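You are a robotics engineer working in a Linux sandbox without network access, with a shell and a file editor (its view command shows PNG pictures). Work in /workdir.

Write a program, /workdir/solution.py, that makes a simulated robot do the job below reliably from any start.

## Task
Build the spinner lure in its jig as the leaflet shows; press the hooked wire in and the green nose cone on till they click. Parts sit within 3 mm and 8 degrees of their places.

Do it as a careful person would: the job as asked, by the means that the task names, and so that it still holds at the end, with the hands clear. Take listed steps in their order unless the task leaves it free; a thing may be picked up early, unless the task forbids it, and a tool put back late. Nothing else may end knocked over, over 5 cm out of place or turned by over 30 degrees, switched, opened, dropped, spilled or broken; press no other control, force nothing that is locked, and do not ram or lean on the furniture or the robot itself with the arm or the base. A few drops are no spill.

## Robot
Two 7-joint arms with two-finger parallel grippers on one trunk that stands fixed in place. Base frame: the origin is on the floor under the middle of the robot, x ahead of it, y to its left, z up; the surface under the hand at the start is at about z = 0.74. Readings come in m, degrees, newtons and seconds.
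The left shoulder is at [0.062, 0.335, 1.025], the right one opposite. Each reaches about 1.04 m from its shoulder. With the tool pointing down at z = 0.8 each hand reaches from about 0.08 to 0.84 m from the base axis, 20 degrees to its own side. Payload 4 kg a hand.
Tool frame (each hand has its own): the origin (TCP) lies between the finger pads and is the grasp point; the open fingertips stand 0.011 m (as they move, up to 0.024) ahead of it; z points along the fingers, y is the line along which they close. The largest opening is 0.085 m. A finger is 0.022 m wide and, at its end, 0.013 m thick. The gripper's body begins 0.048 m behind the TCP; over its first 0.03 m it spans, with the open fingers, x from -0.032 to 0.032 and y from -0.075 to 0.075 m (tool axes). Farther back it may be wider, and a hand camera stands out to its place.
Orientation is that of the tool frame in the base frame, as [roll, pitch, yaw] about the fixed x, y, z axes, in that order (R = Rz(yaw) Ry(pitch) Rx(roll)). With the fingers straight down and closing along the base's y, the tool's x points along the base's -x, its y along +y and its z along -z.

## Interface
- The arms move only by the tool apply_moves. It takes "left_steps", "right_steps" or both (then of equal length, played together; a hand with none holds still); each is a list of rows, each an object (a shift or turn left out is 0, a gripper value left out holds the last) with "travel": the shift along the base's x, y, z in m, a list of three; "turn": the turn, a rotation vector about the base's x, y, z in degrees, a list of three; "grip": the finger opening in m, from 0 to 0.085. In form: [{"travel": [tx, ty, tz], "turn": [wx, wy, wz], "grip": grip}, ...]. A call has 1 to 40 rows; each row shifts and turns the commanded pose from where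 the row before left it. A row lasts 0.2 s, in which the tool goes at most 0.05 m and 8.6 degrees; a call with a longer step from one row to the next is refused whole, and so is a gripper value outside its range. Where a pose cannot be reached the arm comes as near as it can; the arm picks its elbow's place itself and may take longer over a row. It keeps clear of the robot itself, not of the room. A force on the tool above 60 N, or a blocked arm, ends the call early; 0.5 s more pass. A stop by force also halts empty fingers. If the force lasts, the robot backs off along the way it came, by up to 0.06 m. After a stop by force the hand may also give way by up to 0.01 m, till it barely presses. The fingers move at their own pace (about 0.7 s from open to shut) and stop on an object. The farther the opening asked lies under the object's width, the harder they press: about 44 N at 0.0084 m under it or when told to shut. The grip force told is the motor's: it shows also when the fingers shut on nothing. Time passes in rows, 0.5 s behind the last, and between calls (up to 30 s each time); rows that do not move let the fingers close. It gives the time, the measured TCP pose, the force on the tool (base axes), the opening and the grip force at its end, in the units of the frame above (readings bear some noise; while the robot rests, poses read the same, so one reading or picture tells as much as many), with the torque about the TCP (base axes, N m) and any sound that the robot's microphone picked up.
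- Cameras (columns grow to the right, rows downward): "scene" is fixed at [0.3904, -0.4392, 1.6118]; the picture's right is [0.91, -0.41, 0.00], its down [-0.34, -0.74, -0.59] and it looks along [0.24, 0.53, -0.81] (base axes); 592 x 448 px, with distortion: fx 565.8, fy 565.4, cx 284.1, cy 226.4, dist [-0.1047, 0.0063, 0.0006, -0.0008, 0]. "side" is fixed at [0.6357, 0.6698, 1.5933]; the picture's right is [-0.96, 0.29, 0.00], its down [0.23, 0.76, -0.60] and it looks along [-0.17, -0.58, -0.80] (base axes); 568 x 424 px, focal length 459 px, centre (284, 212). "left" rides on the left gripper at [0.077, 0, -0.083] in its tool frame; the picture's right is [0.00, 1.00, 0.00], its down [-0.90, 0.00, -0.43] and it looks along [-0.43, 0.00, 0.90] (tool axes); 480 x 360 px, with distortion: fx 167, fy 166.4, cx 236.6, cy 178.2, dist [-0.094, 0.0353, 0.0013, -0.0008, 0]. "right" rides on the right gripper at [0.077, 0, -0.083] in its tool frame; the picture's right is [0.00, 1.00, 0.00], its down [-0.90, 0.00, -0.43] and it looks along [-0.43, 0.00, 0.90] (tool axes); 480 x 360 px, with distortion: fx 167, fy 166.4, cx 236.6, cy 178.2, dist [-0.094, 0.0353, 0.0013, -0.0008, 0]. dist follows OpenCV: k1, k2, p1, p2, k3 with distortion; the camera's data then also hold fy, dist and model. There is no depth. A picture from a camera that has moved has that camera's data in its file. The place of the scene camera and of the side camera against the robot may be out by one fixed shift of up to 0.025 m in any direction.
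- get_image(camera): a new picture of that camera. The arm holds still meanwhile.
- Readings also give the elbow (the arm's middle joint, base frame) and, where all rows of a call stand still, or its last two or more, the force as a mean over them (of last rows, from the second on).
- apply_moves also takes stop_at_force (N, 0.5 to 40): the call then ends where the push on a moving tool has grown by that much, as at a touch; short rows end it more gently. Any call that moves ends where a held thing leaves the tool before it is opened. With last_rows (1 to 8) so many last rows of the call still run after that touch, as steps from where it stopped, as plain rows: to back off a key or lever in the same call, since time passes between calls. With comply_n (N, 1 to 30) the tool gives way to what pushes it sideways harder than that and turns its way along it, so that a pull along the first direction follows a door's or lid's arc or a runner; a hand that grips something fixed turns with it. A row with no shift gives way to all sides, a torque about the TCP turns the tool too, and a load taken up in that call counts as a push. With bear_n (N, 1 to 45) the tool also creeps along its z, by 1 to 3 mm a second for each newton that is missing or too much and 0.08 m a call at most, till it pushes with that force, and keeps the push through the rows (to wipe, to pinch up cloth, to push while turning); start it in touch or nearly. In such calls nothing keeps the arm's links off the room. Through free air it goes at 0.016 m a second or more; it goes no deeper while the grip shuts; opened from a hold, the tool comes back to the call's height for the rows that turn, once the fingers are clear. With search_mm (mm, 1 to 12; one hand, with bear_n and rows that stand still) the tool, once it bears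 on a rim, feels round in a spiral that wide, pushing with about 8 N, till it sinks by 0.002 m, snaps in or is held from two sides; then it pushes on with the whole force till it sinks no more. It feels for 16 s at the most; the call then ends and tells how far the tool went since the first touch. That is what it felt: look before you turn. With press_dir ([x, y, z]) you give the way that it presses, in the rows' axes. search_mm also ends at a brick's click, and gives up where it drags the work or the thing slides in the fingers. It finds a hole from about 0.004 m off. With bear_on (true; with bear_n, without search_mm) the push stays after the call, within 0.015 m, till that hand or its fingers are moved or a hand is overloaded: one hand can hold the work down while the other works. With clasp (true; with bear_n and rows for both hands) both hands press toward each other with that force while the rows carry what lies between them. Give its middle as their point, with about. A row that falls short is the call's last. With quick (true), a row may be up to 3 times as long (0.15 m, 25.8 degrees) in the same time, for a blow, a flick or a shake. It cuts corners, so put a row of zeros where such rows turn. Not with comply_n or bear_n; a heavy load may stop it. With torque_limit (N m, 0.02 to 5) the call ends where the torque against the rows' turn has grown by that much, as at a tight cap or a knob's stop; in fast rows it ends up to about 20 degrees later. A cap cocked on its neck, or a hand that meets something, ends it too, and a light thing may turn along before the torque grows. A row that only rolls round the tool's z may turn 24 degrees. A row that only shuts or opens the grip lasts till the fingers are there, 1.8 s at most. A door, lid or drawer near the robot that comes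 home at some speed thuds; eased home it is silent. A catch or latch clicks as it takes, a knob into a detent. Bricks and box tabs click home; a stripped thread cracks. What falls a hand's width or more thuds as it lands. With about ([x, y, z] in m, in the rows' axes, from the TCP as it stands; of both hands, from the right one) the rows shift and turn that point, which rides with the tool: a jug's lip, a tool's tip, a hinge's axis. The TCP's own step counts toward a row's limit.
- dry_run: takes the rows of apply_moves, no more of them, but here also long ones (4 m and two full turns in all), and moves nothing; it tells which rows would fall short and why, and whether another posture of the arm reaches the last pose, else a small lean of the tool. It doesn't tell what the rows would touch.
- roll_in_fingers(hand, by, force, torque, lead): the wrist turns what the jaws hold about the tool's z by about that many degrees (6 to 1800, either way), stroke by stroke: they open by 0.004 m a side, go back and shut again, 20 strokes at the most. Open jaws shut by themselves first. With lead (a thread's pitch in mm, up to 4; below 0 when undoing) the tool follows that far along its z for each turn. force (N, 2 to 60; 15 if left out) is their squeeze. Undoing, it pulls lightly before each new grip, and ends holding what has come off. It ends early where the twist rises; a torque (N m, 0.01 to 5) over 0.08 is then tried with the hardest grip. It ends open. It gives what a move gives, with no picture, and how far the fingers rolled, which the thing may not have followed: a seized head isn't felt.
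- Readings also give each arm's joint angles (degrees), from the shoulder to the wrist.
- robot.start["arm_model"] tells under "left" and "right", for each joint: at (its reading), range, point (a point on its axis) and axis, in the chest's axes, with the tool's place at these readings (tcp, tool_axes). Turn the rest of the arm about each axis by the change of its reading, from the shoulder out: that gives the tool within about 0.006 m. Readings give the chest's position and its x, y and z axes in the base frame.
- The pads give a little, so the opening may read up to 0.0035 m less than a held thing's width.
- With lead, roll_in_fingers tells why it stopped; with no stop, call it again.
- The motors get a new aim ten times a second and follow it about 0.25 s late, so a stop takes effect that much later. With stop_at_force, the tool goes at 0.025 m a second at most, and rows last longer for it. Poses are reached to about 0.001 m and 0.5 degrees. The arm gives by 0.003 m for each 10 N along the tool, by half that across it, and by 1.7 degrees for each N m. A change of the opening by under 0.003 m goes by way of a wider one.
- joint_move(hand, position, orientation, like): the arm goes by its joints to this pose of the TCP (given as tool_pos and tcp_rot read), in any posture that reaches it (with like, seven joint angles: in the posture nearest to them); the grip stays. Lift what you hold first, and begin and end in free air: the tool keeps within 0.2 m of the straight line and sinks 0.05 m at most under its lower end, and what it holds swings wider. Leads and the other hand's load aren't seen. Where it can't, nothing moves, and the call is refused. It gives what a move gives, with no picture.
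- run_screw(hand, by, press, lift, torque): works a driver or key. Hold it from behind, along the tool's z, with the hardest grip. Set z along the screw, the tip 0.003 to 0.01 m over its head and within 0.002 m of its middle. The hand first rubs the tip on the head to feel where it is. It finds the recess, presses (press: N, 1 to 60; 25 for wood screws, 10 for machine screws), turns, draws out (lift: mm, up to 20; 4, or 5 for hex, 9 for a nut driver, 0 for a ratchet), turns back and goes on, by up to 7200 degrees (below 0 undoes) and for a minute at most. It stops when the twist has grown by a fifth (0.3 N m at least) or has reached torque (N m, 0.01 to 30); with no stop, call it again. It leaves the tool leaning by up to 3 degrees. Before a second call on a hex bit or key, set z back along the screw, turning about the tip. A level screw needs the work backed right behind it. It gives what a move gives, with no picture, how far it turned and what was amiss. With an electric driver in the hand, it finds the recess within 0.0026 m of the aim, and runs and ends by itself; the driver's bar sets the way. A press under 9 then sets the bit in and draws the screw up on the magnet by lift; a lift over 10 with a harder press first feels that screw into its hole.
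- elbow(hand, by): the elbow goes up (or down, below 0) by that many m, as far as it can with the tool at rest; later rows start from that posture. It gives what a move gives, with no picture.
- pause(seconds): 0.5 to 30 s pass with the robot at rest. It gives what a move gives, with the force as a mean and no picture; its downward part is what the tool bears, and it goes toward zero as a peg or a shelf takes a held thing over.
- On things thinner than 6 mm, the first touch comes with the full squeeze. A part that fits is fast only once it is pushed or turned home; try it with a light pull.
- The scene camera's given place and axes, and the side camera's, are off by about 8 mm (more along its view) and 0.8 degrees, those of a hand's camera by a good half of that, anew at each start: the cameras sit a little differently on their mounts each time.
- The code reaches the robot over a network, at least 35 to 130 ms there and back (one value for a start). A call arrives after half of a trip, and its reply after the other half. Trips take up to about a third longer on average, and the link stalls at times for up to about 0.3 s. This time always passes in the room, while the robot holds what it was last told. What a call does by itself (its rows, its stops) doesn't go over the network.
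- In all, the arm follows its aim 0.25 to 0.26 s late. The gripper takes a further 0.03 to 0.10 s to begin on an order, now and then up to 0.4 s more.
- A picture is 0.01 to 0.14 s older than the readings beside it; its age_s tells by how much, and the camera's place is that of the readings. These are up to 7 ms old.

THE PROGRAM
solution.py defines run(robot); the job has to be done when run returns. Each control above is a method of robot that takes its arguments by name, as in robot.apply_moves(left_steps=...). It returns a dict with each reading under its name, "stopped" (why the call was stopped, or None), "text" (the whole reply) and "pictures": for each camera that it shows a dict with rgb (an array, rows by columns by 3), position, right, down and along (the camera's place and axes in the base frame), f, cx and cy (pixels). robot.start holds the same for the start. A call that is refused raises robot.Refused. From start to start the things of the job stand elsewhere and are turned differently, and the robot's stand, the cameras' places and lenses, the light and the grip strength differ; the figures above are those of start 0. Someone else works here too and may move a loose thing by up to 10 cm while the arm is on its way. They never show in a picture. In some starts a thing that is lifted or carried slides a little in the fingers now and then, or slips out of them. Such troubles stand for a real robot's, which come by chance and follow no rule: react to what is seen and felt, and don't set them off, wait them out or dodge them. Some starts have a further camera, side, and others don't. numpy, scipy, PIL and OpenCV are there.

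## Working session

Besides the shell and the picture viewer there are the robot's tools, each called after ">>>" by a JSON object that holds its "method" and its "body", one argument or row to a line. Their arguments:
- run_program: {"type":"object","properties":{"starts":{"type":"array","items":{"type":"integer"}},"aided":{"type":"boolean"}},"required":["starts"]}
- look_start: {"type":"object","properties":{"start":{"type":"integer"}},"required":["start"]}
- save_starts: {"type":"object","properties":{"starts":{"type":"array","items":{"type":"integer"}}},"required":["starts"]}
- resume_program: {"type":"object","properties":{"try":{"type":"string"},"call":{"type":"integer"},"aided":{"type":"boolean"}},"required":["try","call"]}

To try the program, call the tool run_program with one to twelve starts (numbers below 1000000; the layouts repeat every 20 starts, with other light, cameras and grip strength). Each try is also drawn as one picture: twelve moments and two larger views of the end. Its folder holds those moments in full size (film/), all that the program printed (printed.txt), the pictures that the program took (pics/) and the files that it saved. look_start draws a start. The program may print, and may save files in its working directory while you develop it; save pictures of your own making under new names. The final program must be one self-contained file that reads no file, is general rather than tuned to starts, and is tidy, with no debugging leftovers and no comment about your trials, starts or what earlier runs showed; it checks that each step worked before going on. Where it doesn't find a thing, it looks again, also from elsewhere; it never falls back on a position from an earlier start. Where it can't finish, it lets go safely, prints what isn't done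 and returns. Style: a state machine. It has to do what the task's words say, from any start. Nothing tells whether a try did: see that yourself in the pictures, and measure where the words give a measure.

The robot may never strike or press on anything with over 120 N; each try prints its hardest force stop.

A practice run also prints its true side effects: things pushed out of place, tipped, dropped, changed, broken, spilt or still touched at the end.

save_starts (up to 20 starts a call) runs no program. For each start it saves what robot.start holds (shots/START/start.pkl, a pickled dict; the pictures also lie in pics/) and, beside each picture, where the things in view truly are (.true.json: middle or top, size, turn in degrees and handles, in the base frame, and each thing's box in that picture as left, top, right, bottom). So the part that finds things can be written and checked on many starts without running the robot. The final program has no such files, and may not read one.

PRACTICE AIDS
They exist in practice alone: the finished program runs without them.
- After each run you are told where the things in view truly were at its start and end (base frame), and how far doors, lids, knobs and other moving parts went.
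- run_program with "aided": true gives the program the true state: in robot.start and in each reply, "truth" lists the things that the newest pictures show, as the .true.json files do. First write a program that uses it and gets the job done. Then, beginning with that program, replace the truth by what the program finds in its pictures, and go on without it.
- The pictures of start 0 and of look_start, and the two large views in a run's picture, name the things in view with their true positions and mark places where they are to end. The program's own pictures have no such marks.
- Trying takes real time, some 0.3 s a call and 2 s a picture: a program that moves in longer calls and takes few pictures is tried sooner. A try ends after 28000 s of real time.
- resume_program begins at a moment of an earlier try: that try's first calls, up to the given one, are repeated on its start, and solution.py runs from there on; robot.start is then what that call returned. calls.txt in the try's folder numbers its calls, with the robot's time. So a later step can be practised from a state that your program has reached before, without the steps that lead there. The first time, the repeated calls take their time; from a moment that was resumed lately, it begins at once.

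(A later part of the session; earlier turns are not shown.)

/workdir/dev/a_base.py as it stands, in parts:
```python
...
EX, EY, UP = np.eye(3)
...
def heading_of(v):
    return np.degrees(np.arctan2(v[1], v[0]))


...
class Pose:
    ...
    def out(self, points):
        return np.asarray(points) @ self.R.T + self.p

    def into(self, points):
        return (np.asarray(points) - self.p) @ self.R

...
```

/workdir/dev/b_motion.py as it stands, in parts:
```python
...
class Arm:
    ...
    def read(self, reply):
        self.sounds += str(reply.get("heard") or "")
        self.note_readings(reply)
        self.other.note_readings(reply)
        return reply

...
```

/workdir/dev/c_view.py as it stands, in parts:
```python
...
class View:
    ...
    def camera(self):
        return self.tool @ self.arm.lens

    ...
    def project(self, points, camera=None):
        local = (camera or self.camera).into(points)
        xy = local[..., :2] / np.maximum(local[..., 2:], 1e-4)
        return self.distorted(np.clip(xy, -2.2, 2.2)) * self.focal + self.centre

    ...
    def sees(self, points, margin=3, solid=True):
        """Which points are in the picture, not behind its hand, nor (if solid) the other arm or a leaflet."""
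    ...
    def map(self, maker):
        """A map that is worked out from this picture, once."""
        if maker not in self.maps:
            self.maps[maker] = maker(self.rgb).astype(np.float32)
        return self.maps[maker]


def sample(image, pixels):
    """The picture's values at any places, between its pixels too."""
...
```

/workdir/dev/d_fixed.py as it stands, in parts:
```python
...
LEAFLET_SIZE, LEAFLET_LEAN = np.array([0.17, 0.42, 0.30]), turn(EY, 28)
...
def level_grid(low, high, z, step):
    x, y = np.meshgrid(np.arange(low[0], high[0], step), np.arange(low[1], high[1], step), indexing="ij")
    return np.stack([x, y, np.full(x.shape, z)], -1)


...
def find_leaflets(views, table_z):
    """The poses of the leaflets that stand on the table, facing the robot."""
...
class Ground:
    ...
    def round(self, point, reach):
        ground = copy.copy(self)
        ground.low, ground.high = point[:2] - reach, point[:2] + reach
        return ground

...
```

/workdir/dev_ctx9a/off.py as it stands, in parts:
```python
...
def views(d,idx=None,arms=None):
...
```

```bash
cd /workdir/dev; grep -n "def find_leaflets" -A75 *.py | cut -d- -f2- | head -200; grep -n "def shows_paper" -A40 *.py | head -60
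```

```text
d_fixed.py:207:def find_leaflets(views, table_z):
208-    """The poses of the leaflets that stand on the table, facing the robot."""
209-    points, _, outward = leaflet_outline(6)
210-    inside, outside = points - 0.008 * outward, points + 0.01 * unit(outward * [1, 1, 0])
211-    grid = level_grid((0.3, -1.1), (1.15, 0.8), table_z, 0.006)
212-    leaflets = []
213-    for seed, _ in find_edges(mosaic(views, lightness, grid, 0.01), grid, [(points[:24], -EX)], range(-44, 45, 4), 8):
214-        seen = np.array([view.sees(seed.out(points), 6) for view in views])
215-        seen = seen / np.maximum(seen.sum(0), 1)
216-
217-        def score(places, axes):
218-            falls = sum(weight * np.clip(sample(view.map(lightness), view.project(placed(inside, places, axes)))
219-                                         - sample(view.map(lightness), view.project(placed(outside, places, axes))),
220-                                         -0.6, 0.6) for view, weight in zip(views, seen))
221-            return np.sqrt(np.clip(falls[:, :24].mean(1), 0, 1) * np.clip(falls[:, 24:].mean(1) + 0.02, 0, 1))
222-
223-        best, pose = climb(score, seed, [0.008, 0.05, 0, 0, 0, 0.04], 8, 160)
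224-        leaflets.append((best, pose))
225-    kept = []
226-    for best, pose in sorted(leaflets, key=lambda result: -result[0]):
227-        if best > 0.2 and all(norm(pose.p - other.p) > 0.3 for other in kept) and shows_paper(views, pose):
228-            kept.append(pose)
229-    return kept
230-
231-
232-def find_holder(views, board):
233-    """The wooden block on the board: it stands in one of two corners, and has a dark slot."""
234-    slot = np.outer(np.linspace(-0.012, 0.012, 7), EY) + HOLDER_SIZE[2] / 2 * UP
235-    places = [board @ Pose(HOLDER_PLACE * [side, side, 1]) for side in (1, -1)]
236-    return min(places, key=lambda place: mosaic(views, lightness, place.out(slot)).mean())
237-
238-
239-class Ground:
240-    """The stretch of table round the parts board and the jig, where loose parts may lie."""
241-
242-    def __init__(self, board, jig, table_z, doubts):
243-        self.board, self.jig, self.table_z, self.doubts = board, jig, table_z, doubts
244-        self.low = np.minimum(board.p[:2] - [0.3, 0.33], jig.p[:2] - [0.2, 0.255])
245-        self.high = np.maximum(board.p[:2] + [0.33, 0.3], jig.p[:2] + 0.2)
246-
247-    def round(self, point, reach):
248-        ground = copy.copy(self)
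249-        ground.low, ground.high = point[:2] - reach, point[:2] + reach
250-        return ground
251-
252-    def grid(self, height, step=0.002):
253-        return level_grid(self.low, self.high, self.table_z + height, step)
254-
255-    def likelihood(self, points):
256-        """Nil in the jig's block, and less for each close look that has shown nothing at a place."""
257-        doubts = sum(norm((points - doubt)[..., :2]) < 0.02 for doubt in self.doubts)
258-        return np.any(np.abs(self.jig.into(points)[..., :2]) > [0.015, 0.033], -1) * 0.65 ** doubts
259-
260-    def ranked(self, found):
261-        """Poses with their scores, the likeliest first."""
262-        return sorted(found, key=lambda result: -result[1] * self.likelihood(result[0].p))
263-
264-    def sunk(self, points, radii):
265-        """How deep balls reach into the table, the board or the jig's plate."""
266-        rises = [size[2] * np.all(np.abs(top.into(points)[..., :2]) < size[:2] / 2 - 0.002, -1)
267-                 for top, size in ((self.board, BOARD_SIZE), (self.jig, PLATE_SIZE))]
268-        return np.maximum(self.table_z + np.maximum(*rises) + radii - points[..., 2], 0).max(-1)
269-
270-    def under(self, z):
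271-        """The height of the table or of the board, whichever is nearer."""
272-        return self.table_z + BOARD_SIZE[2] * (z > self.table_z + BOARD_SIZE[2] / 2)
d_fixed.py:194:def shows_paper(views, leaflet):
d_fixed.py-195-    """Whether a good part of a leaflet's face is light in all pictures that have it in view from the front."""
d_fixed.py-196-    _, width, height = LEAFLET_SIZE
d_fixed.py-197-    grid = level_grid((0.05, -0.45), (0.9, 0.46), 0, 0.05).reshape(-1, 3)
d_fixed.py-198-    face = leaflet.out(grid[:, :2] @ [height * LEAFLET_LEAN[:, 2], width * EY])
d_fixed.py-199-    for view in views:
d_fixed.py-200-        seen = face[view.sees(face, 4, solid=False)]
d_fixed.py-201-        if len(seen) > 40 and leaflet.into(view.camera.p) @ LEAFLET_LEAN[:, 0] < -0.05:
d_fixed.py-202-            if np.mean(sample(view.map(lightness), view.project(seen)) > 0.3) < 0.15:
d_fixed.py-203-                return False
d_fixed.py-204-    return True
d_fixed.py-205-
d_fixed.py-206-
d_fixed.py-207-def find_leaflets(views, table_z):
d_fixed.py-208-    """The poses of the leaflets that stand on the table, facing the robot."""
d_fixed.py-209-    points, _, outward = leaflet_outline(6)
d_fixed.py-210-    inside, outside = points - 0.008 * outward, points + 0.01 * unit(outward * [1, 1, 0])
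d_fixed.py-211-    grid = level_grid((0.3, -1.1), (1.15, 0.8), table_z, 0.006)
d_fixed.py-212-    leaflets = []
d_fixed.py-213-    for seed, _ in find_edges(mosaic(views, lightness, grid, 0.01), grid, [(points[:24], -EX)], range(-44, 45, 4), 8):
d_fixed.py-214-        seen = np.array([view.sees(seed.out(points), 6) for view in views])
d_fixed.py-215-        seen = seen / np.maximum(seen.sum(0), 1)
d_fixed.py-216-
d_fixed.py-217-        def score(places, axes):
d_fixed.py-218-            falls = sum(weight * np.clip(sample(view.map(lightness), view.project(placed(inside, places, axes)))
d_fixed.py-219-                                         - sample(view.map(lightness), view.project(placed(outside, places, axes))),
d_fixed.py-220-                                         -0.6, 0.6) for view, weight in zip(views, seen))
d_fixed.py-221-            return np.sqrt(np.clip(falls[:, :24].mean(1), 0, 1) * np.clip(falls[:, 24:].mean(1) + 0.02, 0, 1))
d_fixed.py-222-
d_fixed.py-223-        best, pose = climb(score, seed, [0.008, 0.05, 0, 0, 0, 0.04], 8, 160)
d_fixed.py-224-        leaflets.append((best, pose))
d_fixed.py-225-    kept = []
d_fixed.py-226-    for best, pose in sorted(leaflets, key=lambda result: -result[0]):
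d_fixed.py-227-        if best > 0.2 and all(norm(pose.p - other.p) > 0.3 for other in kept) and shows_paper(views, pose):
d_fixed.py-228-            kept.append(pose)
d_fixed.py-229-    return kept
d_fixed.py-230-
d_fixed.py-231-
d_fixed.py-232-def find_holder(views, board):
d_fixed.py-233-    """The wooden block on the board: it stands in one of two corners, and has a dark slot."""
d_fixed.py-234-    slot = np.outer(np.linspace(-0.012, 0.012, 7), EY) + HOLDER_SIZE[2] / 2 * UP
```

```bash
cd /workdir/dev; cat m_job.py | head -400
```

```text
# -------------------------------------------------------------------- the job

TABLE_Z = 0.74
WIRE_IN_JIG = Pose([0, BEND, 0.024], frame(UP, -EY))
HOVER, OPEN_FOR_WIRE = 0.015, 0.04
MOST_SETBACKS = 24


def seat_of(part):
    """A part's place on the finished lure, in the wire's frame."""
    below = PARTS[:PARTS.index(part)]
    return Pose([0, 0, COLLAR_HALF + 0.001 + 2 * sum(other.half for other in below) + part.half])


def about(heading, spread=25):
    return [heading, heading - spread, heading + spread]


class Builder:
    """The job as a state machine: each state is a method that returns the next, or None at the end."""

    def __init__(self, robot):
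        self.room = Room(TABLE_Z)
        self.arms = self.left, self.right = Arm(robot, "left", self.room), Arm(robot, "right", self.room)
        self.left.other, self.right.other = self.right, self.left
        self.todo, self.places = [WIRE, *PARTS], {}
        self.tried, self.laid, self.doubts, self.setbacks = [], [], [], 0
        self.board = self.jig = self.leaflets = self.wire = self.ground = self.blades = None
        self.views = {}

    @property
    def thing(self):
        return self.todo[0]

    @property
    def clicked(self):
        """Whether a click has been heard since the work on the next thing began."""
        return any("snap" in arm.sounds for arm in self.arms)

    def run(self):
        state = self.find_workplace
        while state is not None:
            try:
                state = state()
            except Exception as trouble:
                print(f"Setback: {trouble}.")
                state = None if state in (self.give_up, self.finish) else self.again(self.recover)

    def again(self, state):
        """A state that repeats some work, as long as there have not been too many such."""
        self.setbacks += 1
        return state if self.setbacks <= MOST_SETBACKS else self.give_up

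    # -- states that find things

    def find_workplace(self):
        """Look over the table from high up for the leaflets, the jig and the parts board."""
        self.room.put("low things", Pose([0.7, 0, TABLE_Z]), [1.1, 2.4, 0.14])
        self.room.put("tall things", Pose([0.9, 0, TABLE_Z]), [0.6, 2.4, 0.56])
        self.views = {arm: [arm.look()] for arm in self.arms}
        for x, y, z in ((0.45, 0.3, 1.12), (0.38, 0.2, 1.05), (0.42, 0.45, 1.15)):
            for arm, side in zip(self.arms, (1, -1)):
                arm.go(Pose([x, side * y, z], leaning(-90 * side, 25)))
                self.views[arm].append(arm.look())
            views = self.views[self.left] + self.views[self.right]
            self.note_leaflets(find_leaflets(views, TABLE_Z))
            jig = find_jig(views, TABLE_Z)
            self.board = jig and find_board(views, jig, TABLE_Z)
            if self.board and self.leaflets:
                break
        else:
            raise Trouble("the board, the jig or the leaflet is not to be seen")
        del self.room.boxes["low things"]
        self.room.put("parts", Pose([0.55, 0, TABLE_Z]), [0.8, 2.4, 0.08])
        self.room.put("tall things", Pose([jig.p[0] + 0.52, jig.p[1] - 0.85, TABLE_Z]), [0.6, 1.0, 0.56])
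        self.note_jig(jig)
        return self.calibrate_hands

    def calibrate_hands(self):
        """Find from the board's edges how each hand's camera sits."""
        middle = self.board.p
        self.park(self.left)
        for offset, heading, slants in ((-0.13, 135, (0, 12)), (-0.1, 85, (32, 22)), (-0.15, 45, (8, 0))):
            self.views[self.right] += self.right.look_at(
                middle + offset * EY, (0.23, 0.27), about(heading, 15), slants, (10,))
        self.park(self.right)
        scan = self.scan()
        self.views[self.left] += scan
        for arm in (self.right, self.left):
            board, misfit = calibrate(arm, self.views[arm], self.board)
            if misfit > 0.6:
                raise Trouble(f"the {arm.side} camera does not show the board's edges plainly")
        views = self.views[self.left] + self.views[self.right]
        self.note_leaflets([fit_leaflet(views, leaflet) for leaflet in self.leaflets])
        self.refit_jig(views)
        self.note_board(board, scan)
        return self.locate

    def locate(self):
        """Look closely at the next thing where it was last seen."""
        if self.thing not in self.places:
            return self.search
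        guess, board = self.places[self.thing], self.board
        views = self.thing.inspect(self.left, guess, self.ground)
        if len(views) < 2:
            self.park(self.left)
            views += self.thing.inspect(self.right, guess, self.ground)
            self.park(self.right)
        if not views:
            return self.search
        if min(board_sides(views, board), default=1) < 0.3:
            self.survey()
            if norm(self.board.p - board.p) > 0.008:
                return self.again(self.locate)
        pose, plain = self.thing.fit(views, guess, self.ground)
        if plain < (0.7 if self.doubts_at(guess) else 1):
            self.doubts.append(guess.p)
            return self.search
        self.places[self.thing] = pose
        if self.near_wire(0.008):
            return self.again(self.check)
        return self.pick if plain >= 1 or self.laid else self.set_aside

    def search(self):
        """Look for the next thing round its last place, then all over the table."""
        thing, last = self.thing, self.places.pop(self.thing, None)
        if last is not None and self.doubts_at(last) < 2:
            self.note_places([view for heading in (-90, -20, 50) for view in self.left.look_at(
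                [*last.p[:2], TABLE_Z], (0.24, 0.28, 0.33), about(heading), (15, 5, 25), (15,))], [thing])
        if thing not in self.places:
            views = self.survey()
            if thing not in self.places or self.doubts_at(self.places[thing]) > 1:
                self.note_places(views + self.scan_wider(), [thing])
        if thing not in self.places:
            self.setbacks += 6
            raise Trouble(f"the {thing.name} is not to be seen")
        return self.again(self.locate)

    # -- states that take things

    def pick(self):
        """Take the next thing with the left hand, in a way that serves for fitting it."""
        thing, pose = self.thing, self.places[self.thing]
        if thing is CONE and angle(pose.z, UP) > 15 and len(self.laid) < 3:
            return self.set_aside
        plan = self.handing_plan if thing is WIRE else self.threading_plan
        room = Room(TABLE_Z) if self.near_wire(0.008) else self.room
        grasp = reachable(self.left, self.fresh(thing.grasps(room, pose, self.neighbours())),
                          5.5 + 1.5 * len(self.tried), lambda grasp: plan(self.held_by(grasp), grasp.q)[0])
        if grasp is None:
            return self.set_aside
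        self.take(self.left, grasp)
        return self.hand_over if thing is WIRE else self.thread

    def set_aside(self):
        """Carry a thing that lies awkwardly to a free place on the board, and stand it up there."""
        grasps = self.fresh(self.thing.carrying_grasps(self.room, self.places[self.thing], self.neighbours()))
        for grasp in grasps:
            grasp.cost += layings(self.thing, self.held_by(grasp), grasp.narrowest)[0][0]
        for limit, arm in itertools.product((14, 40), self.arms):
            self.park(arm.other)
            grasp = reachable(arm, grasps, limit)
            if grasp is not None:
                self.take(arm, grasp)
                self.lay_down(arm)
                self.park(self.right)
                return self.again(self.locate)
        self.setbacks += 6
        raise Trouble(f"the fingers have no way to the {self.thing.name}")

    def hand_over(self):
        """The right hand takes the wire by its tip, along its shaft."""
        left, right = self.arms
        _, offer, left_q, hold, right_q = self.handing_plan(left.held, left.q)
        if offer is None:
            raise Trouble("the hands cannot meet")
        left.go(left.tool_for(offer), left_q)
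        right.grip(OPEN_FOR_WIRE)
        right.go((offer @ hold).moved(0.05 * offer.z), right_q)
        views = [left.look(), right.look()]
        right.shift(0.03 * frame(offer.z, UP)[:, 0])
        wire = self.refit_load(left, views + [right.look()])
        goal = wire @ hold
        right.settle(goal.moved(0.04 * wire.z))
        try:
            if not right.creep(right.aim.moved(-0.04 * wire.z), 0.004):
                raise Trouble("the right hand met something on its way to the wire")
            right.settle(goal)
            right.take(WIRE, wire, 2 * WIRE_RADIUS, 2 * WIRE_RADIUS)
        except Trouble:
            right.release(OPEN_FOR_WIRE)
            right.shift(0.05 * wire.z)
            raise
        left.release(left.gap + 0.024)
        left.shift(-0.06 * left.pose.z)
        self.park(left, 0.0)
        return self.insert

    # -- states that build

    def insert(self):
        """Stand the wire in the jig's slot and press it in till it clicks."""
        right, depth = self.right, -WIRE_FOOT - WIRE_IN_JIG.p[2]
        for attempt in range(4):
            hover = (self.jig @ WIRE_IN_JIG).moved((depth + HOVER) * UP)
            if attempt == 0:
                right.go(right.tool_for(hover.moved(0.012 * UP)))
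            right.settle(right.tool_for(hover))
            views = self.watch_slot(hover)
            self.refit_load(right, [right.look(), *views])
            if not self.refit_jig(views):
                continue
            seated = self.jig @ WIRE_IN_JIG
            right.settle(right.tool_for(seated.moved((depth + 0.003) * UP)))
            if not right.shift(-0.012 * UP, 0.001, stop_at_force=4):
                right.shift((seated.p[2] + 0.004 - right.load.p[2]) * UP, 0.002, stop_at_force=7)
            right.check_hold()
            if right.load.p[2] < seated.p[2] + 0.008 and self.press(right, 16):
                right.release(0.02)
                right.shift(0.06 * UP)
                self.note_wire(seated)
                return self.next_thing
            right.shift((hover.p[2] - right.load.p[2]) * UP, 0.005)
        raise Trouble("the wire does not click into the jig")

    def check_wire(self):
        """See whether the wire, which has left the hand over the jig, stands in the slot."""
        views = self.watch_slot(self.wire)
        self.refit_jig(views)
        seated = self.jig @ WIRE_IN_JIG
        wire, score = fit_wire(views, seated, 0.003, (3, 3, 3), hook=False)
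        if score < 0.2:
            self.forget_wire()
            return self.search
        self.note_wire(seated if self.clicked else wire)
        return self.next_thing if self.clicked else self.tamp

    def thread(self):
        """Bring the part over the wire's tip, and feel it onto the wire."""
        part, left = self.thing, self.left
        _, turned, q = self.threading_plan(left.held, left.q)
        if turned is None:
            raise Trouble(f"the {part.name} cannot be brought over the wire")

        def over_tip(height):
            return left.tool_for(self.wire @ Pose((WIRE_TIP + height + part.half) * UP, turned))

        left.carry(over_tip(2 * HOVER), q)
        for attempt in range(3):
            left.settle(over_tip(HOVER))
            left.check_hold()
            views = self.watch(heading_of(left.pose.z) + 180) + [left.look()]
            if not self.refit_wire(views, seat_of(part).p[2] - part.half):
                self.park(self.right)
                return self.again(self.thread)
            if angle(self.refit_load(left, views, attempt > 0).z, UP) > 15:
                left.rise()
                return self.again(self.thread)
            left.settle(over_tip(0.0025), 0.3 * MM)
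            left.feel_down()
            left.check_hold()
            *aside, height = self.wire.into(left.load.p)
            if self.clicked or (norm(aside) < 0.0035 and height - part.half < WIRE_TIP - 0.0035):
                return self.press_cone if part is CONE else self.slide_down
            left.shift((over_tip(HOVER).p[2] - left.pose.p[2]) * UP, 0.005)
        raise Trouble(f"the {part.name} does not go onto the wire")

    def slide_down(self):
        """Lower the threaded part along the wire, and let it go."""
        left, seat = self.left, self.wire @ seat_of(self.thing)
        if left.load.p[2] > seat.p[2] + 0.005:
            left.creep(left.aim.moved((seat.p[2] + 0.0015 - left.load.p[2]) * UP), 0.004, (4, 5, 7))
        self.let_go_at_wire()
        return self.check

    def press_cone(self):
        """Turn the cone's eye into line with the slot, and press the cone onto the wire's tip till it clicks."""
        left = self.left
        cone = fit_eye([left.look()], left.load.moved((self.wire.p - left.load.p) * [0.5, 0.5, 0]), CONE.half)
        if abs(self.skew(cone)) > 5.5:
            left.line(Pose(cone.p, turn(UP, -self.skew(cone))) @ left.aim.moved(-cone.p))
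        self.press(left, 18)
        self.let_go_at_wire()
        return self.check

    def tamp(self):
        """Press with the right hand's shut fingers on the top of the wire or the cone, which has yet to click."""
        right, height = self.right, WIRE_TIP if self.thing is WIRE else seat_of(CONE).p[2] + CONE.half + 0.006
        over = self.wire.out(height * UP) + (tip_reach(0) + 0.04) * UP
        self.park(self.left)
        right.grip(0)
        if right.go_cheapest([(0, Pose(over, leaning(heading, 0))) for heading in ALL_ROUND], 0.008) is None:
            raise Trouble(f"the right hand does not get over the {self.thing.name}")
        right.settle(right.aim.moved(-0.025 * UP))
        right.shift(-0.014 * UP, 0.001, stop_at_force=4)
        self.press(right, 25)
        right.shift(0.05 * UP)
        self.park(right)
        if self.thing is WIRE:
            return self.again(self.check_wire)
        return self.check if self.clicked else self.again(self.pick)

    def check(self):
        """See that the part sits in its place on the wire."""
        part = self.thing
        pose = self.seated(part, [self.right.look(), self.left.look()])
        if pose is None:
            self.park(self.left, 0.0)
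            views = self.watch(90) + [self.left.look()]
            self.refit_wire(views, seat_of(part).p[2] + part.half)
            pose = self.seated(part, views)
        if pose is None:
            self.park(self.right)
            return self.locate
        self.places[part] = pose
        self.note_wire(self.wire)
        if part is CONE and not self.clicked:
            return self.check_eye
        return self.check_blades if part.keyed else self.next_thing

    def check_eye(self):
        """See whether the cone, which is on the wire and has yet to click, has its eye along the slot."""
        self.places[CONE] = self.seen_from_above(CONE, (0, 10), (32, 20, 5))
        return self.again(self.tamp if abs(self.skew(self.places[CONE])) < 5.5 else self.pick)

    def check_blades(self):
        """See that the propeller, which spins freely on the wire, lies along the slot."""
        self.blades = self.seen_from_above(PROPELLER, (14, 24), (22, 10))
        in_line = abs(self.skew(self.blades)) < 4 + min(self.setbacks / 4, 2.5)
        return self.next_thing if in_line else self.again(self.straighten)

    def straighten(self):
        """Close the fingers loosely round one of the propeller's blades, which turns it toward the slot's line."""
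        left, skew = self.left, self.skew(self.blades)
        heading = heading_of(self.blades.x) - np.clip(skew + 1.5 * np.sign(skew), -30, 30)
        wanted = Pose((self.wire @ seat_of(PROPELLER)).p, turn(UP, heading))
        grasp = reachable(left, PROPELLER.guiding_grasps(wanted), 12)
        if grasp is None:
            raise Trouble("the fingers have no way to the propeller's blades")
        self.approach(left, grasp)
        if left.creep(grasp.pose, 0.005):
            left.settle(grasp.pose)
            left.grip(grasp.width)
            left.grip(grasp.opening)
        left.line(grasp.above, 0.015)
        return self.check_blades

    def next_thing(self):
        print(f"The {self.thing.name} is in place.")
        self.places.pop(self.todo.pop(0), None)
        self.tried, self.laid, self.setbacks = [], [], 0
        self.left.sounds = self.right.sounds = ""
        self.doubts.clear()
        self.left.rise()
        self.park(self.right)
        return self.locate if self.todo else self.finish

    # -- states that recover and end

    def recover(self):
        """Lay down what the hands hold, and take up the job again."""
        right = self.right
        if right.thing is WIRE and not right.has_hold() and norm((right.load.p - self.jig.p)[:2]) < 0.025:
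            self.note_wire(self.jig @ WIRE_IN_JIG)
        self.free_hands()
        if self.ground is None:
            return self.find_workplace
        for arm in self.arms:
            self.park(arm)
        if not self.todo:
            return self.finish
        if self.thing is WIRE and self.wire:
            return self.check_wire
        return self.check if self.near_wire(0.03) else self.locate

    def give_up(self):
        print("Not done: " + ", ".join(f"fitting the {thing.name}" for thing in self.todo) + ".")
        self.free_hands()

    def finish(self):
        print("The lure is built.")
        self.park(self.left)

    # -- what is known of the room

    def note_board(self, board, views):
        self.board, self.ground = board, Ground(board, self.jig, TABLE_Z, self.doubts)
        self.room.put("board", board.moved(-BOARD_SIZE[2] / 2 * UP), BOARD_SIZE + 0.001)
        self.room.put("holder", find_holder(views, board), HOLDER_SIZE + 0.002)
        self.note_places(views, self.todo)

    def note_leaflets(self, leaflets):
        self.leaflets = leaflets
        body = Pose(LEAFLET_LEAN @ (LEAFLET_SIZE * [0.5, 0, 0.5]), LEAFLET_LEAN)
        self.room.put_screens([leaflet @ body for leaflet in leaflets], LEAFLET_SIZE + 0.012)

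    def note_jig(self, jig):
        self.jig = jig
        self.room.put("plate", jig.moved((PLATE_SIZE[2] / 2 - JIG_HEIGHT) * UP), PLATE_SIZE - 0.001)
        self.room.put("block", jig.moved(-JIG_HEIGHT / 2 * UP), [0.03, 0.06, JIG_HEIGHT])
```

```bash
cd /workdir/dev; cat m_job.py | tail -n +401; cat off.py
```

```text
    def note_wire(self, wire):
        self.wire = wire
        self.note_jig(wire @ WIRE_IN_JIG.inv())
        cone = 0.017 * (self.thing is CONE and self.near_wire(0.008))
        self.room.put("hook", wire @ Pose([0.008, 0, 0.005]), [0.044, 0.028, 0.06])
        self.room.put("shaft", wire.moved((0.075 + cone / 2) * UP), [0.02, 0.02, 0.08 + cone])
        if PROPELLER not in self.todo[1:]:
            self.room.put("blades", wire @ seat_of(PROPELLER), [0.06, 0.028, 0.022])

    def forget_wire(self):
        self.wire = None
        del self.room.boxes["hook"], self.room.boxes["shaft"]

    def note_places(self, views, things):
        for thing in things:
            pose = thing.find(views, self.ground) if views else None
            if pose is not None:
                self.places[thing] = pose

    def neighbours(self):
        """Balls that cover the other loose things."""
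        return np.vstack([np.zeros((0, 4))] + [balls_at(pose, thing.balls) for thing, pose in self.places.items()
                                               if thing is not self.thing])

    def seen_jig(self, views):
        """The jig's pose in new pictures, or None."""
        if not views:
            return None
        jig, seen = fit_jig(views, self.jig, 0.005)
        return jig if seen > 0.8 else find_jig(views, TABLE_Z)

    def refit_jig(self, views):
        """Measure the jig's place anew. Tells whether it was about where it had been."""
        before, jig = self.jig, self.seen_jig(views)
        if jig is None:
            raise Trouble("the jig is not to be seen")
        self.note_jig(jig)
        return norm(jig.p - before.p) < 0.012

    def refit_wire(self, views, bare):
        """Measure the place of the standing wire, which is bare above a height. Tells whether it has about stayed."""
        before, jig = self.wire, self.seen_jig(views)
        wire, seen = fit_shaft(views, jig @ WIRE_IN_JIG if jig else before, bare + 0.002)
        if jig is None and seen < 0.5:
            raise Trouble("the wire in the jig is not to be seen")
        self.note_wire(wire)
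        return norm(wire.p - before.p) < 0.012

    def refit_load(self, arm, views, may_have_rolled=True):
        """Measure anew how a hand holds its thing, where the pictures show it, and give the thing's pose."""
        arm.check_hold()
        arm.hold(arm.thing.fit_held(views, arm.load, arm.pose if may_have_rolled else None) or arm.load)
        return arm.load

    def seated(self, part, views):
        """The part's pose if the pictures show it in its place on the wire, else None."""
        seat = self.wire @ seat_of(part)
        pose = part.fit_seated(views, seat)
        return pose if pose and norm((pose.p - seat.p) * [1, 1, 0.5]) < 0.004 else None

    def near_wire(self, within):
        """Whether the next part was last seen on the standing wire, or near it."""
        pose = self.places.get(self.thing)
        return bool(self.wire and pose and pose.p[2] > self.wire.p[2] and norm((pose.p - self.wire.p)[:2]) < within)

    def doubts_at(self, pose):
        """How often a close look has failed to show the next thing at a place."""
        return sum(norm((pose.p - doubt)[:2]) < 0.008 for doubt in self.doubts)

    def skew(self, pose):
        """By how many degrees a part on the wire is turned out of line with the slot."""
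        return (heading_of(pose.x) - heading_of(self.wire.x) + 90) % 180 - 90

    # -- looking

    def scan(self):
        """Pictures of the board and of the table round it."""
        stops = ((0.13, -90, 17), (0, -90, 17), (-0.15, -90, 17), (-0.08, -25, 25), (0.08, 10, 0))
        views = [view for offset, heading, slant in stops for view in self.left.look_at(
            self.board.p + offset * EY, (0.26, 0.3), about(heading, 12), (slant, slant / 2), (15,))]
        return views or [self.left.look()]

    def survey(self):
        """Find the board and the loose things anew, and give the pictures."""
        views = self.scan()
        self.note_board(fit_board(views, find_board(views, self.jig, TABLE_Z) or self.board), views)
        return views

    def scan_wider(self):
        """Pictures of the table round the jig and far from the board, by both hands."""
        views = []
        for arm, middle, shifts in ((self.left, self.board.p, itertools.product((-0.17, 0.2), (-0.12, 0.15))),
                                    (self.left, self.jig.p, ((0.12, 0.05), (-0.12, 0.05))),
                                    (self.right, self.jig.p, ((0.13, -0.03), (0, -0.15), (-0.13, -0.06)))):
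            self.park(arm.other)
            for shift in shifts:
                views += arm.look_at([*(middle[:2] + shift), TABLE_Z], (0.26, 0.3), ALL_ROUND, (10, 25), (15,))
        self.park(self.right)
        return views

    def watch_slot(self, wire):
        """Up to two pictures by the left hand of the jig and of a wire that is upright in or over its slot."""
        points = np.vstack([wire.out([[BEND, 0, -0.05], [0, 0, 0.04]]), self.jig.p])
        return [view for side in (1, -1) for view in self.left.look_at(
            points, (0.16, 0.19), heading_of(wire.x) + side * np.array([40, 52, 28, 64]), (55, 45, 35))]

    def watch(self, heading):
        """Up to two pictures of the wire's tip by the right hand, from either side of a heading."""
        points = self.wire.out([[0, 0, WIRE_TIP], [0, 0, WIRE_TIP + 0.045], [0, 0, -0.04]])
        views = []
        for turns in ([38, 26, 50, 14, 0, -20, -40, -60, 70], [-76, -64, -52, -40, 64, 52, 40]):
            views += self.right.look_at(points, (0.17, 0.2), heading + np.array(turns), (60, 50, 40), (12, 22))
            heading = heading_of(views[0].camera.z) if views else heading + 38
        return views

    def seen_from_above(self, part, slants, rises):
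        """The pose of a part on the wire, measured from over it."""
        wanted = (self.wire @ seat_of(part)).p, (0.16, 0.19), ALL_ROUND, slants, rises
        self.left.rise()
        views = self.left.look_at(*wanted) + [self.right.look()]
        if len(views) < 2:
            self.park(self.left)
            views += self.right.look_at(*wanted)
            self.park(self.right)
        pose = self.seated(part, views)
        if pose is None:
            raise Trouble(f"the {part.name} is not to be seen on the wire")
        return pose

    # -- plans

    def fresh(self, grasps):
        """The grasps, with a higher cost for those like one that was tried."""
        for grasp, tried in itertools.product(grasps, self.tried):
            grasp.cost += 2 * (norm(grasp.pose.p - tried.p) < 0.012 and norm(turn_between(grasp.pose.R, tried.R)) < 25)
        return grasps

    def held_by(self, grasp):
        """How the hand would hold the next thing."""
        return self.thing.gripped(grasp.pose.inv() @ self.places[self.thing], grasp.narrowest)

    def handing_plan(self, held, near):
        """How to hand over a wire that is held like this: cost, wire pose, left posture, right hold and posture."""
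        best = (np.inf, None, None, None, None)
        for heading, slant in itertools.product(about(-90), (45, 35, 55)):
            offer = Pose(self.jig.p + [0, 0.09, 0.085], frame(bearing(heading, slant), UP) @ frame(UP, -held.R[2]).T)
            left, right = self.left.imagined(self.left.q, 0.012), self.right.imagined(self.right.q, OPEN_FOR_WIRE)
            left.q, cost = left.posture(offer @ held.inv(), near=near)
            if left.q is None or cost > best[0]:
                continue
            right.other = left
            for way in (1, -1):
                hold = Pose([0, 0, WIRE_TIP - 0.008], frame(-UP, way * EX))
                q, more = right.posture((offer @ hold).moved(0.05 * offer.z), 0.005)
                near = None if q is None else right.kin.refined(q, offer @ hold)
                if near is not None and right.clearance(near, reaching=True) > -0.008 and cost + more < best[0]:
                    best = (cost + more, offer, left.q, hold, q)
        return best

    def threading_plan(self, held, near):
        """How to thread a part that is held like this: cost, the part's axes on the wire, and the posture."""
        part, best = self.thing, (np.inf, None, None)
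        lean = heading_of(self.wire.x) + heading_of(held.R[2])
        for yaw in (0, 180) if part.keyed else [heading - lean for heading in about(-90)]:
            turned = turn(UP, yaw)
            tool = self.wire @ Pose([0, 0, WIRE_TIP + 2 * HOVER + part.half], turned) @ held.inv()
            q, cost = self.left.posture(tool, 0.004, near, part.width)
            cost += (angle(level(lean + yaw), -EY) / 40) ** 2
            if cost < best[0]:
                best = (cost, turned, q)
        return best

    # -- moves

    def park(self, arm, beyond=0.25):
        """Take a hand out of the other's way, to its own side of the workplace."""
        side, y = (1, self.board.p[1]) if arm is self.left else (-1, self.jig.p[1])
        for x, z in ((0.38, 1.0), (0.33, 1.08), (0.45, 1.12)):
            pose = Pose([x, y + side * beyond, z], leaning(-70 * side, 20))
            if norm(arm.pose.p - pose.p) < 0.01:
                return
            q, _ = arm.posture(pose, 0.02, arm.q)
            if q is not None:
                return arm.go(pose, q)

    def approach(self, arm, grasp):
        """Bring the opened hand over a grasp."""
        self.tried.append(grasp.pose)
        arm.grip(grasp.opening)
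        arm.go(grasp.above, grasp.q)

    def take(self, arm, grasp):
        """Come down on the next thing, shut the fingers on it and lift it."""
        thing, pose = self.thing, self.places[self.thing]
        self.approach(arm, grasp)
        seen = thing.fit_held([arm.look()], pose)
        if (seen is None or norm((seen.p - pose.p) * [1, 1, 0.4]) > 0.005) and not self.doubts_at(pose):
            self.doubts.append(pose.p)
            raise Trouble(f"the {thing.name} no longer lies where it was seen")
        if arm.creep(grasp.pose.moved(0.008 * UP), 0.005):
            arm.settle(grasp.pose.moved(0.008 * UP))
            if not arm.creep(arm.aim.moved(-0.008 * UP), 0.002) or arm.force[2] > 1.8:
                arm.shift(0.0007 * UP)
        if norm(arm.pose.p - grasp.pose.p) > 0.003:
            raise Trouble(f"the fingers met something over the {thing.name}")
        arm.take(thing, pose, grasp.narrowest, grasp.width)
        arm.shift(0.06 * UP)
        arm.check_hold()

    def press(self, arm, most):
        """Press down in small steps till there is a click, and take the push off again. Tells whether there was."""
        for _ in range(24):
            if self.clicked or arm.force[2] > most:
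                break
            arm.shift(-0.001 * UP)
        arm.shift((arm.pose.p[2] - arm.aim.p[2]) * UP)
        return self.clicked

    def let_go_at_wire(self):
        """Open the left hand and draw it back from the wire."""
        arm = self.left
        back = -level(heading_of(arm.pose.z))
        self.places[arm.thing] = arm.load
        arm.release(arm.gap + 0.016)
        arm.shift(0.03 * back + 0.012 * UP, 0.01)
        arm.shift(0.035 * back + 0.03 * UP)

    def free_hands(self):
        for arm in self.arms:
            if arm.thing is not None:
                self.places[arm.thing] = arm.load
            if arm.thing is not None and not arm.has_hold():
                arm.release(arm.width + 0.012)
            arm.rise()
        for arm in self.arms:
            if arm.thing is not None:
                self.lay_down(arm)

    def free_spots(self, others):
        """Spots on the board and on the table beside the jig, each with a cost. What has not served costs more."""
        obstacles = np.vstack([others[:, :3], self.room.boxes["holder"][0].p])
        on_board = self.board.out(level_grid((-0.06, -0.11), (0.061, 0.071), 0, 0.03).reshape(-1, 3))
        on_table = level_grid(self.jig.p[:2] - [0, 0.15], self.jig.p[:2] + 0.16, TABLE_Z, 0.03).reshape(-1, 3)
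        on_table = on_table[np.min(self.room.distances(on_table, ["parts"])[1:], 0) > 0.05]
        found = []
        for spots, cost in ((on_board, 0), (on_table, 10 * norm(on_table - self.board.p) + 1.5)):
            costs = cost + 100 * np.maximum(0.07 - norm(spots[:, None] - obstacles).min(1), 0)
            for laid in self.laid:
                costs += 3 * (norm(spots - laid) < 0.035) + 3 * (np.abs(spots[:, 2] - laid[2]) < MM)
            found += [(costs[i], spots[i]) for i in np.argsort(costs, kind="stable")[:18:3]]
        return found

    def lay_down(self, arm):
        """Put the held thing on a free spot, as near as may be to how it should lie."""
        thing, others, lift = arm.thing, self.neighbours(), 0.045 * UP
        self.park(arm.other)

        def gets_down(q, pose):
            q = arm.kin.refined(q, pose.moved(-lift))
            return q is not None and arm.imagined(q, arm.gap).clearance(q, reaching=True) > 0.002

        for _ in range(3):
            options, spots = [], {}
            for (cost, tool), (more, spot), heading in itertools.product(layings(thing, arm.held, arm.gap)[:3],
                                                                         self.free_spots(others), ALL_ROUND):
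                low = Pose(spot, turn(UP, heading)) @ tool
                if hand_room(low, [arm.gap + LET_GO], others) > 0.003:
                    options.append((3 * cost + more, low.moved(lift)))
                    spots[options[-1][1]] = spot
            above = arm.go_cheapest(options, 0.002, gets_down)
            if above is None:
                raise Trouble(f"there is no way to lay the {thing.name} down")
            self.laid.append(spots[above])
            if arm.creep(above.moved(0.008 * UP - lift), 0.005):
                arm.creep(arm.aim.moved(-0.0085 * UP), 0.001, (2.5, 3))
                break
            arm.rise()
        self.places[thing] = arm.load
        arm.release(arm.gap + LET_GO)
        arm.shift(-0.015 * arm.pose.z, 0.005)
        arm.rise()


def run(robot):
    Builder(robot).run()
import pickle,glob,os,sys,time; sys.path.insert(0,"/workdir/dev")
from mont import mont
import mont as M
for f in sorted(glob.glob('/workdir/dev/[a-w]_*.py'))+['/workdir/dev/xdev.py']: exec(compile(open(f).read(),f,'exec'))
class FakeArm:
    def __init__(s,side): s.side=side; s.lens=LENS; s.other=s; s.oth=None; s.room=Room(.74)
    def shape(s): return s.oth
def read_pose(r,o): return Pose(r[o+'_tool_pos'],Rotation.from_euler('xyz',r[o+'_tcp_rot'],degrees=True).as_matrix())
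def views(d,idx=None,arms=None):
    d=sorted(glob.glob('/workdir/runs/'+d+'*'))[0]
    arms=arms or {s:FakeArm(s) for s in ('left','right')}; out=[]
    fs=sorted(glob.glob(d+'/p[0-9]*.pkl'))
    for i,f in enumerate(fs):
        if idx is not None and i not in idx: continue
        p=pickle.load(open(f,'rb')); a=arms.get(p['cam'])
        if a is not None:
            r=p['read']; a.pose=Pose(r[a.side+'_tool_pos'],Rotation.from_euler('xyz',r[a.side+'_tcp_rot'],degrees=True).as_matrix()); a.gap=r[a.side+'_finger_gap']
            o='left' if a.side=='right' else 'right'; hb=hand_balls(r[o+'_finger_gap']); mi,ha=finger_boxes(r[o+'_finger_gap']); a.oth=(balls_at(read_pose(r,o),hb[4:]),[(read_pose(r,o)@Pose(m),ha+.0012) for m in mi])
        v=View(p,a); v.tag=p['tag']; v.truth=p['truth']; v.cam=p['cam']; v.read=p['read']; v.i=i; v.age=p.get('age_s'); out.append(v)
    return out
def crop(v,P,half,out=300,gain=None,pts=(),img=None):
    "half in metres round P"
    uv=v.project(np.array(P,float)); hp=half*v.focal[0]/max(v.camera.into(np.array(P,float))[2],0.02)
    s=out/(2*hp); A=np.array([[s,0,out/2-s*uv[0]],[0,s,out/2-s*uv[1]]])
    im=cv2.warpAffine(v.rgb if img is None else img,A,(out,out),flags=cv2.INTER_CUBIC)
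    if gain is None: gain=150/max(np.percentile(v.rgb.max(-1),70),30)
    im=np.ascontiguousarray(np.clip(im*gain,0,255).astype(np.uint8))
    if im.ndim==2: im=np.dstack([im]*3).copy()
    for k,Q in enumerate(pts):
        Q=np.atleast_2d(Q); q=v.project(Q) if Q.shape[1]==3 else Q
        for a in q*s+A[:,2]:
            if np.all(np.abs(a)<1e4): cv2.circle(im,(int(a[0]*16),int(a[1]*16)),12,[(255,0,255),(0,255,255),(0,255,0),(255,255,0)][k%4],-1,cv2.LINE_AA,4)
    return im
def data(d):
    "views of a run, with lenses calibrated on the board (cached)"
    V=views(d); p=sorted(glob.glob('/workdir/runs/'+d+'*'))[0]+'/lens.pkl'
    if os.path.exists(p): C=pickle.load(open(p,'rb'))
    else:
        C={}; t=V[-1].truth['lure parts board']
        for s in ('left','right'):
            W=[v for v in V if v.cam==s and v.tag in('start','rcal','survey')]
            top,mad=calibrate(W[0].arm,W,Pose([*t['centre'][:2],.749],turn(UP,t['yaw']+90)))
            C[s]=(W[0].arm.lens.p,W[0].arm.lens.R); print(d,s,'mad %.3f'%mad)
        pickle.dump(C,open(p,'wb'))
    for v in V:
        if v.arm:
            v.arm.lens=Pose(*C[v.cam])
            if 'lure leaflet' in V[-1].truth and not v.arm.room.screens: leaflet_box(v.arm.room,'leaflet',truth_leaflet(V[-1].truth))
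    return V
RUNS=[os.path.basename(d) for d in sorted(glob.glob('/workdir/runs/007*'))]
import json
def shot(n):
    s=pickle.load(open('/workdir/shots/%d/start.pkl'%n,'rb')); T={}
    for f in glob.glob('/workdir/shots/%d/pics/*.true.json'%n):
        for t in json.load(open(f))['things']: T[t['name']]=t
    class Rb: start=s
    room=Room(.74); L,R=Arm(Rb,'left',room),Arm(Rb,'right',room); L.other,R.other=R,L
    L.view,R.view=View(s['pictures']['left'],L),View(s['pictures']['right'],R)
    return s,T,room,L,R
exec(open('/workdir/dev/xjob.py').read())
def job(d):
    "views of a Builder run with its lenses and room"
    V=views(d); dd=sorted(glob.glob('/workdir/runs/'+d+'*'))[0]; S=pickle.load(open(sorted(glob.glob(dd+'/s0*.pkl'))[-1],'rb'))
    for v in V:
        v.arm.lens=unpk(S['arms'][v.cam=='right'])['lens']; v.arm.room.boxes,v.arm.room.screens=unpk(S['room'])
    return V
def snap(d,c): return pickle.load(open(sorted(glob.glob('/workdir/runs/'+d+'*'))[0]+'/s%04d.pkl'%c,'rb'))
class FakeRobot:
    class Refused(Exception): pass
    def __init__(s,start): s.start=start; s.r=dict(start); s.r['stopped']=None; s.moves=[]
    def joint_move(s,hand,position,like,orientation):
        print('   jm',hand,np.round(position,3),np.round(like)); s.r=dict(s.r); s.r[hand+'_tool_pos']=position; s.r[hand+'_tcp_rot']=orientation; s.r[hand+'_joint angles']=like; return s.r
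    def apply_moves(s,**k): print('   rows',k); return s.r
    def get_image(s,camera): return s.start
def builder(d,c,read=None):
    "a Builder at snapshot c of a run, with the arms at the readings given"
    dd=sorted(glob.glob('/workdir/runs/'+d+'*'))[0]; s=pickle.load(open(dd+'/start.pkl','rb')); S=snap(d,c)
    if read is None and 'read' in S: read=S['read']
    b=Builder(FakeRobot({**s,**(read or {})})); b.__dict__.update(unpk(S['b'])); b.room.boxes,b.room.screens=unpk(S['room'])
    if b.ground: b.ground.board,b.ground.jig,b.ground.doubts=b.board,b.jig,b.doubts
    for a,A in zip(b.arms,S['arms']):
        a.__dict__.update(unpk(A)); g=a.gap; a.gap=WIDEST; a.open_view=View(s['pictures'][a.side],a); a.gap=g
    return b,S['truth']
```

```bash
cd /workdir/dev; cat > /tmp/t.py <<'EOF'
exec(open('/workdir/dev/off.py').read())
V=views('035_start140',range(8))
print([(v.i,v.cam,v.tag) for v in V])
print(V[-1].truth.get('lure leaflet'))
old=shows_paper
def shows_paper(views,leaflet):
    _, width, height = LEAFLET_SIZE
    grid = level_grid((0.05, -0.45), (0.9, 0.46), 0, 0.05).reshape(-1, 3)
    face = leaflet.out(grid[:, :2] @ [height * LEAFLET_LEAN[:, 2], width * EY])
    print('cand',leaflet.p.round(3),round(heading_of(leaflet.x)))
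    for view in views:
        seen = face[view.sees(face, 4, solid=False)]
        if len(seen) > 40 and leaflet.into(view.camera.p) @ LEAFLET_LEAN[:, 0] < -0.05:
            print('  ',view.i,len(seen),np.mean(sample(view.map(lightness), view.project(seen)) > 0.3).round(2), np.percentile(sample(view.map(lightness), view.project(seen)),[50,85]).round(2))
    return old(views,leaflet)
for n in (4,6,8):
    print(n,[l.p.round(3) for l in find_leaflets(V[:n],.74)])
EOF
python3 /tmp/t.py; grep -n "def lightness" -A14 c_view.py; grep -n "def sees" -A28 c_view.py
```

```text
[(0, 'left', 'find_workplace:hooked wire'), (1, 'right', 'find_workplace:hooked wire'), (2, 'left', 'find_workplace:hooked wire'), (3, 'right', 'find_workplace:hooked wire'), (4, 'left', 'find_workplace:hooked wire'), (5, 'right', 'find_workplace:hooked wire'), (6, 'left', 'find_workplace:hooked wire'), (7, 'right', 'find_workplace:hooked wire')]
None
4 []
6 []
8 []
69:    def sees(self, points, margin=3, solid=True):
70-        """Which points are in the picture, not behind its hand, nor (if solid) the other arm or a leaflet."""
71-        local = self.camera.into(points)
72-        ahead = (local[..., 2] > 0.02) & (norm(local[..., :2]) < 2.1 * local[..., 2])
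73-        clear = ahead & (sample(self.open_room(), self.project(points)) > margin)
74-        if solid and clear.any():
75-            balls, fingers = self.other_arm
76-            spots, centres = local[clear], self.camera.into(balls[:, :3])
77-            nearest = unit(spots) @ centres.T
78-            along = np.clip(nearest, 0, norm(spots)[:, None])
79-            hidden = np.any(np.sum(centres ** 2, 1) - 2 * along * nearest + along ** 2 < balls[:, 3] ** 2, -1)
80-            for box in (*fingers, *self.arm.room.screens.values()):
81-                hidden |= behind_box(self.camera.p, points[clear], *box)
82-            clear[clear.copy()] = ~hidden
83-        return clear
84-
85-    def scale(self, points):
86-        """Pixels to the metre at these points."""
87-        return self.focal[0] / np.maximum(self.camera.into(points)[..., 2], 0.02)
88-
89-    def map(self, maker):
90-        """A map that is worked out from this picture, once."""
91-        if maker not in self.maps:
92-            self.maps[maker] = maker(self.rgb).astype(np.float32)
93-        return self.maps[maker]
94-
95-
96-def sample(image, pixels):
97-    """The picture's values at any places, between its pixels too."""
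```

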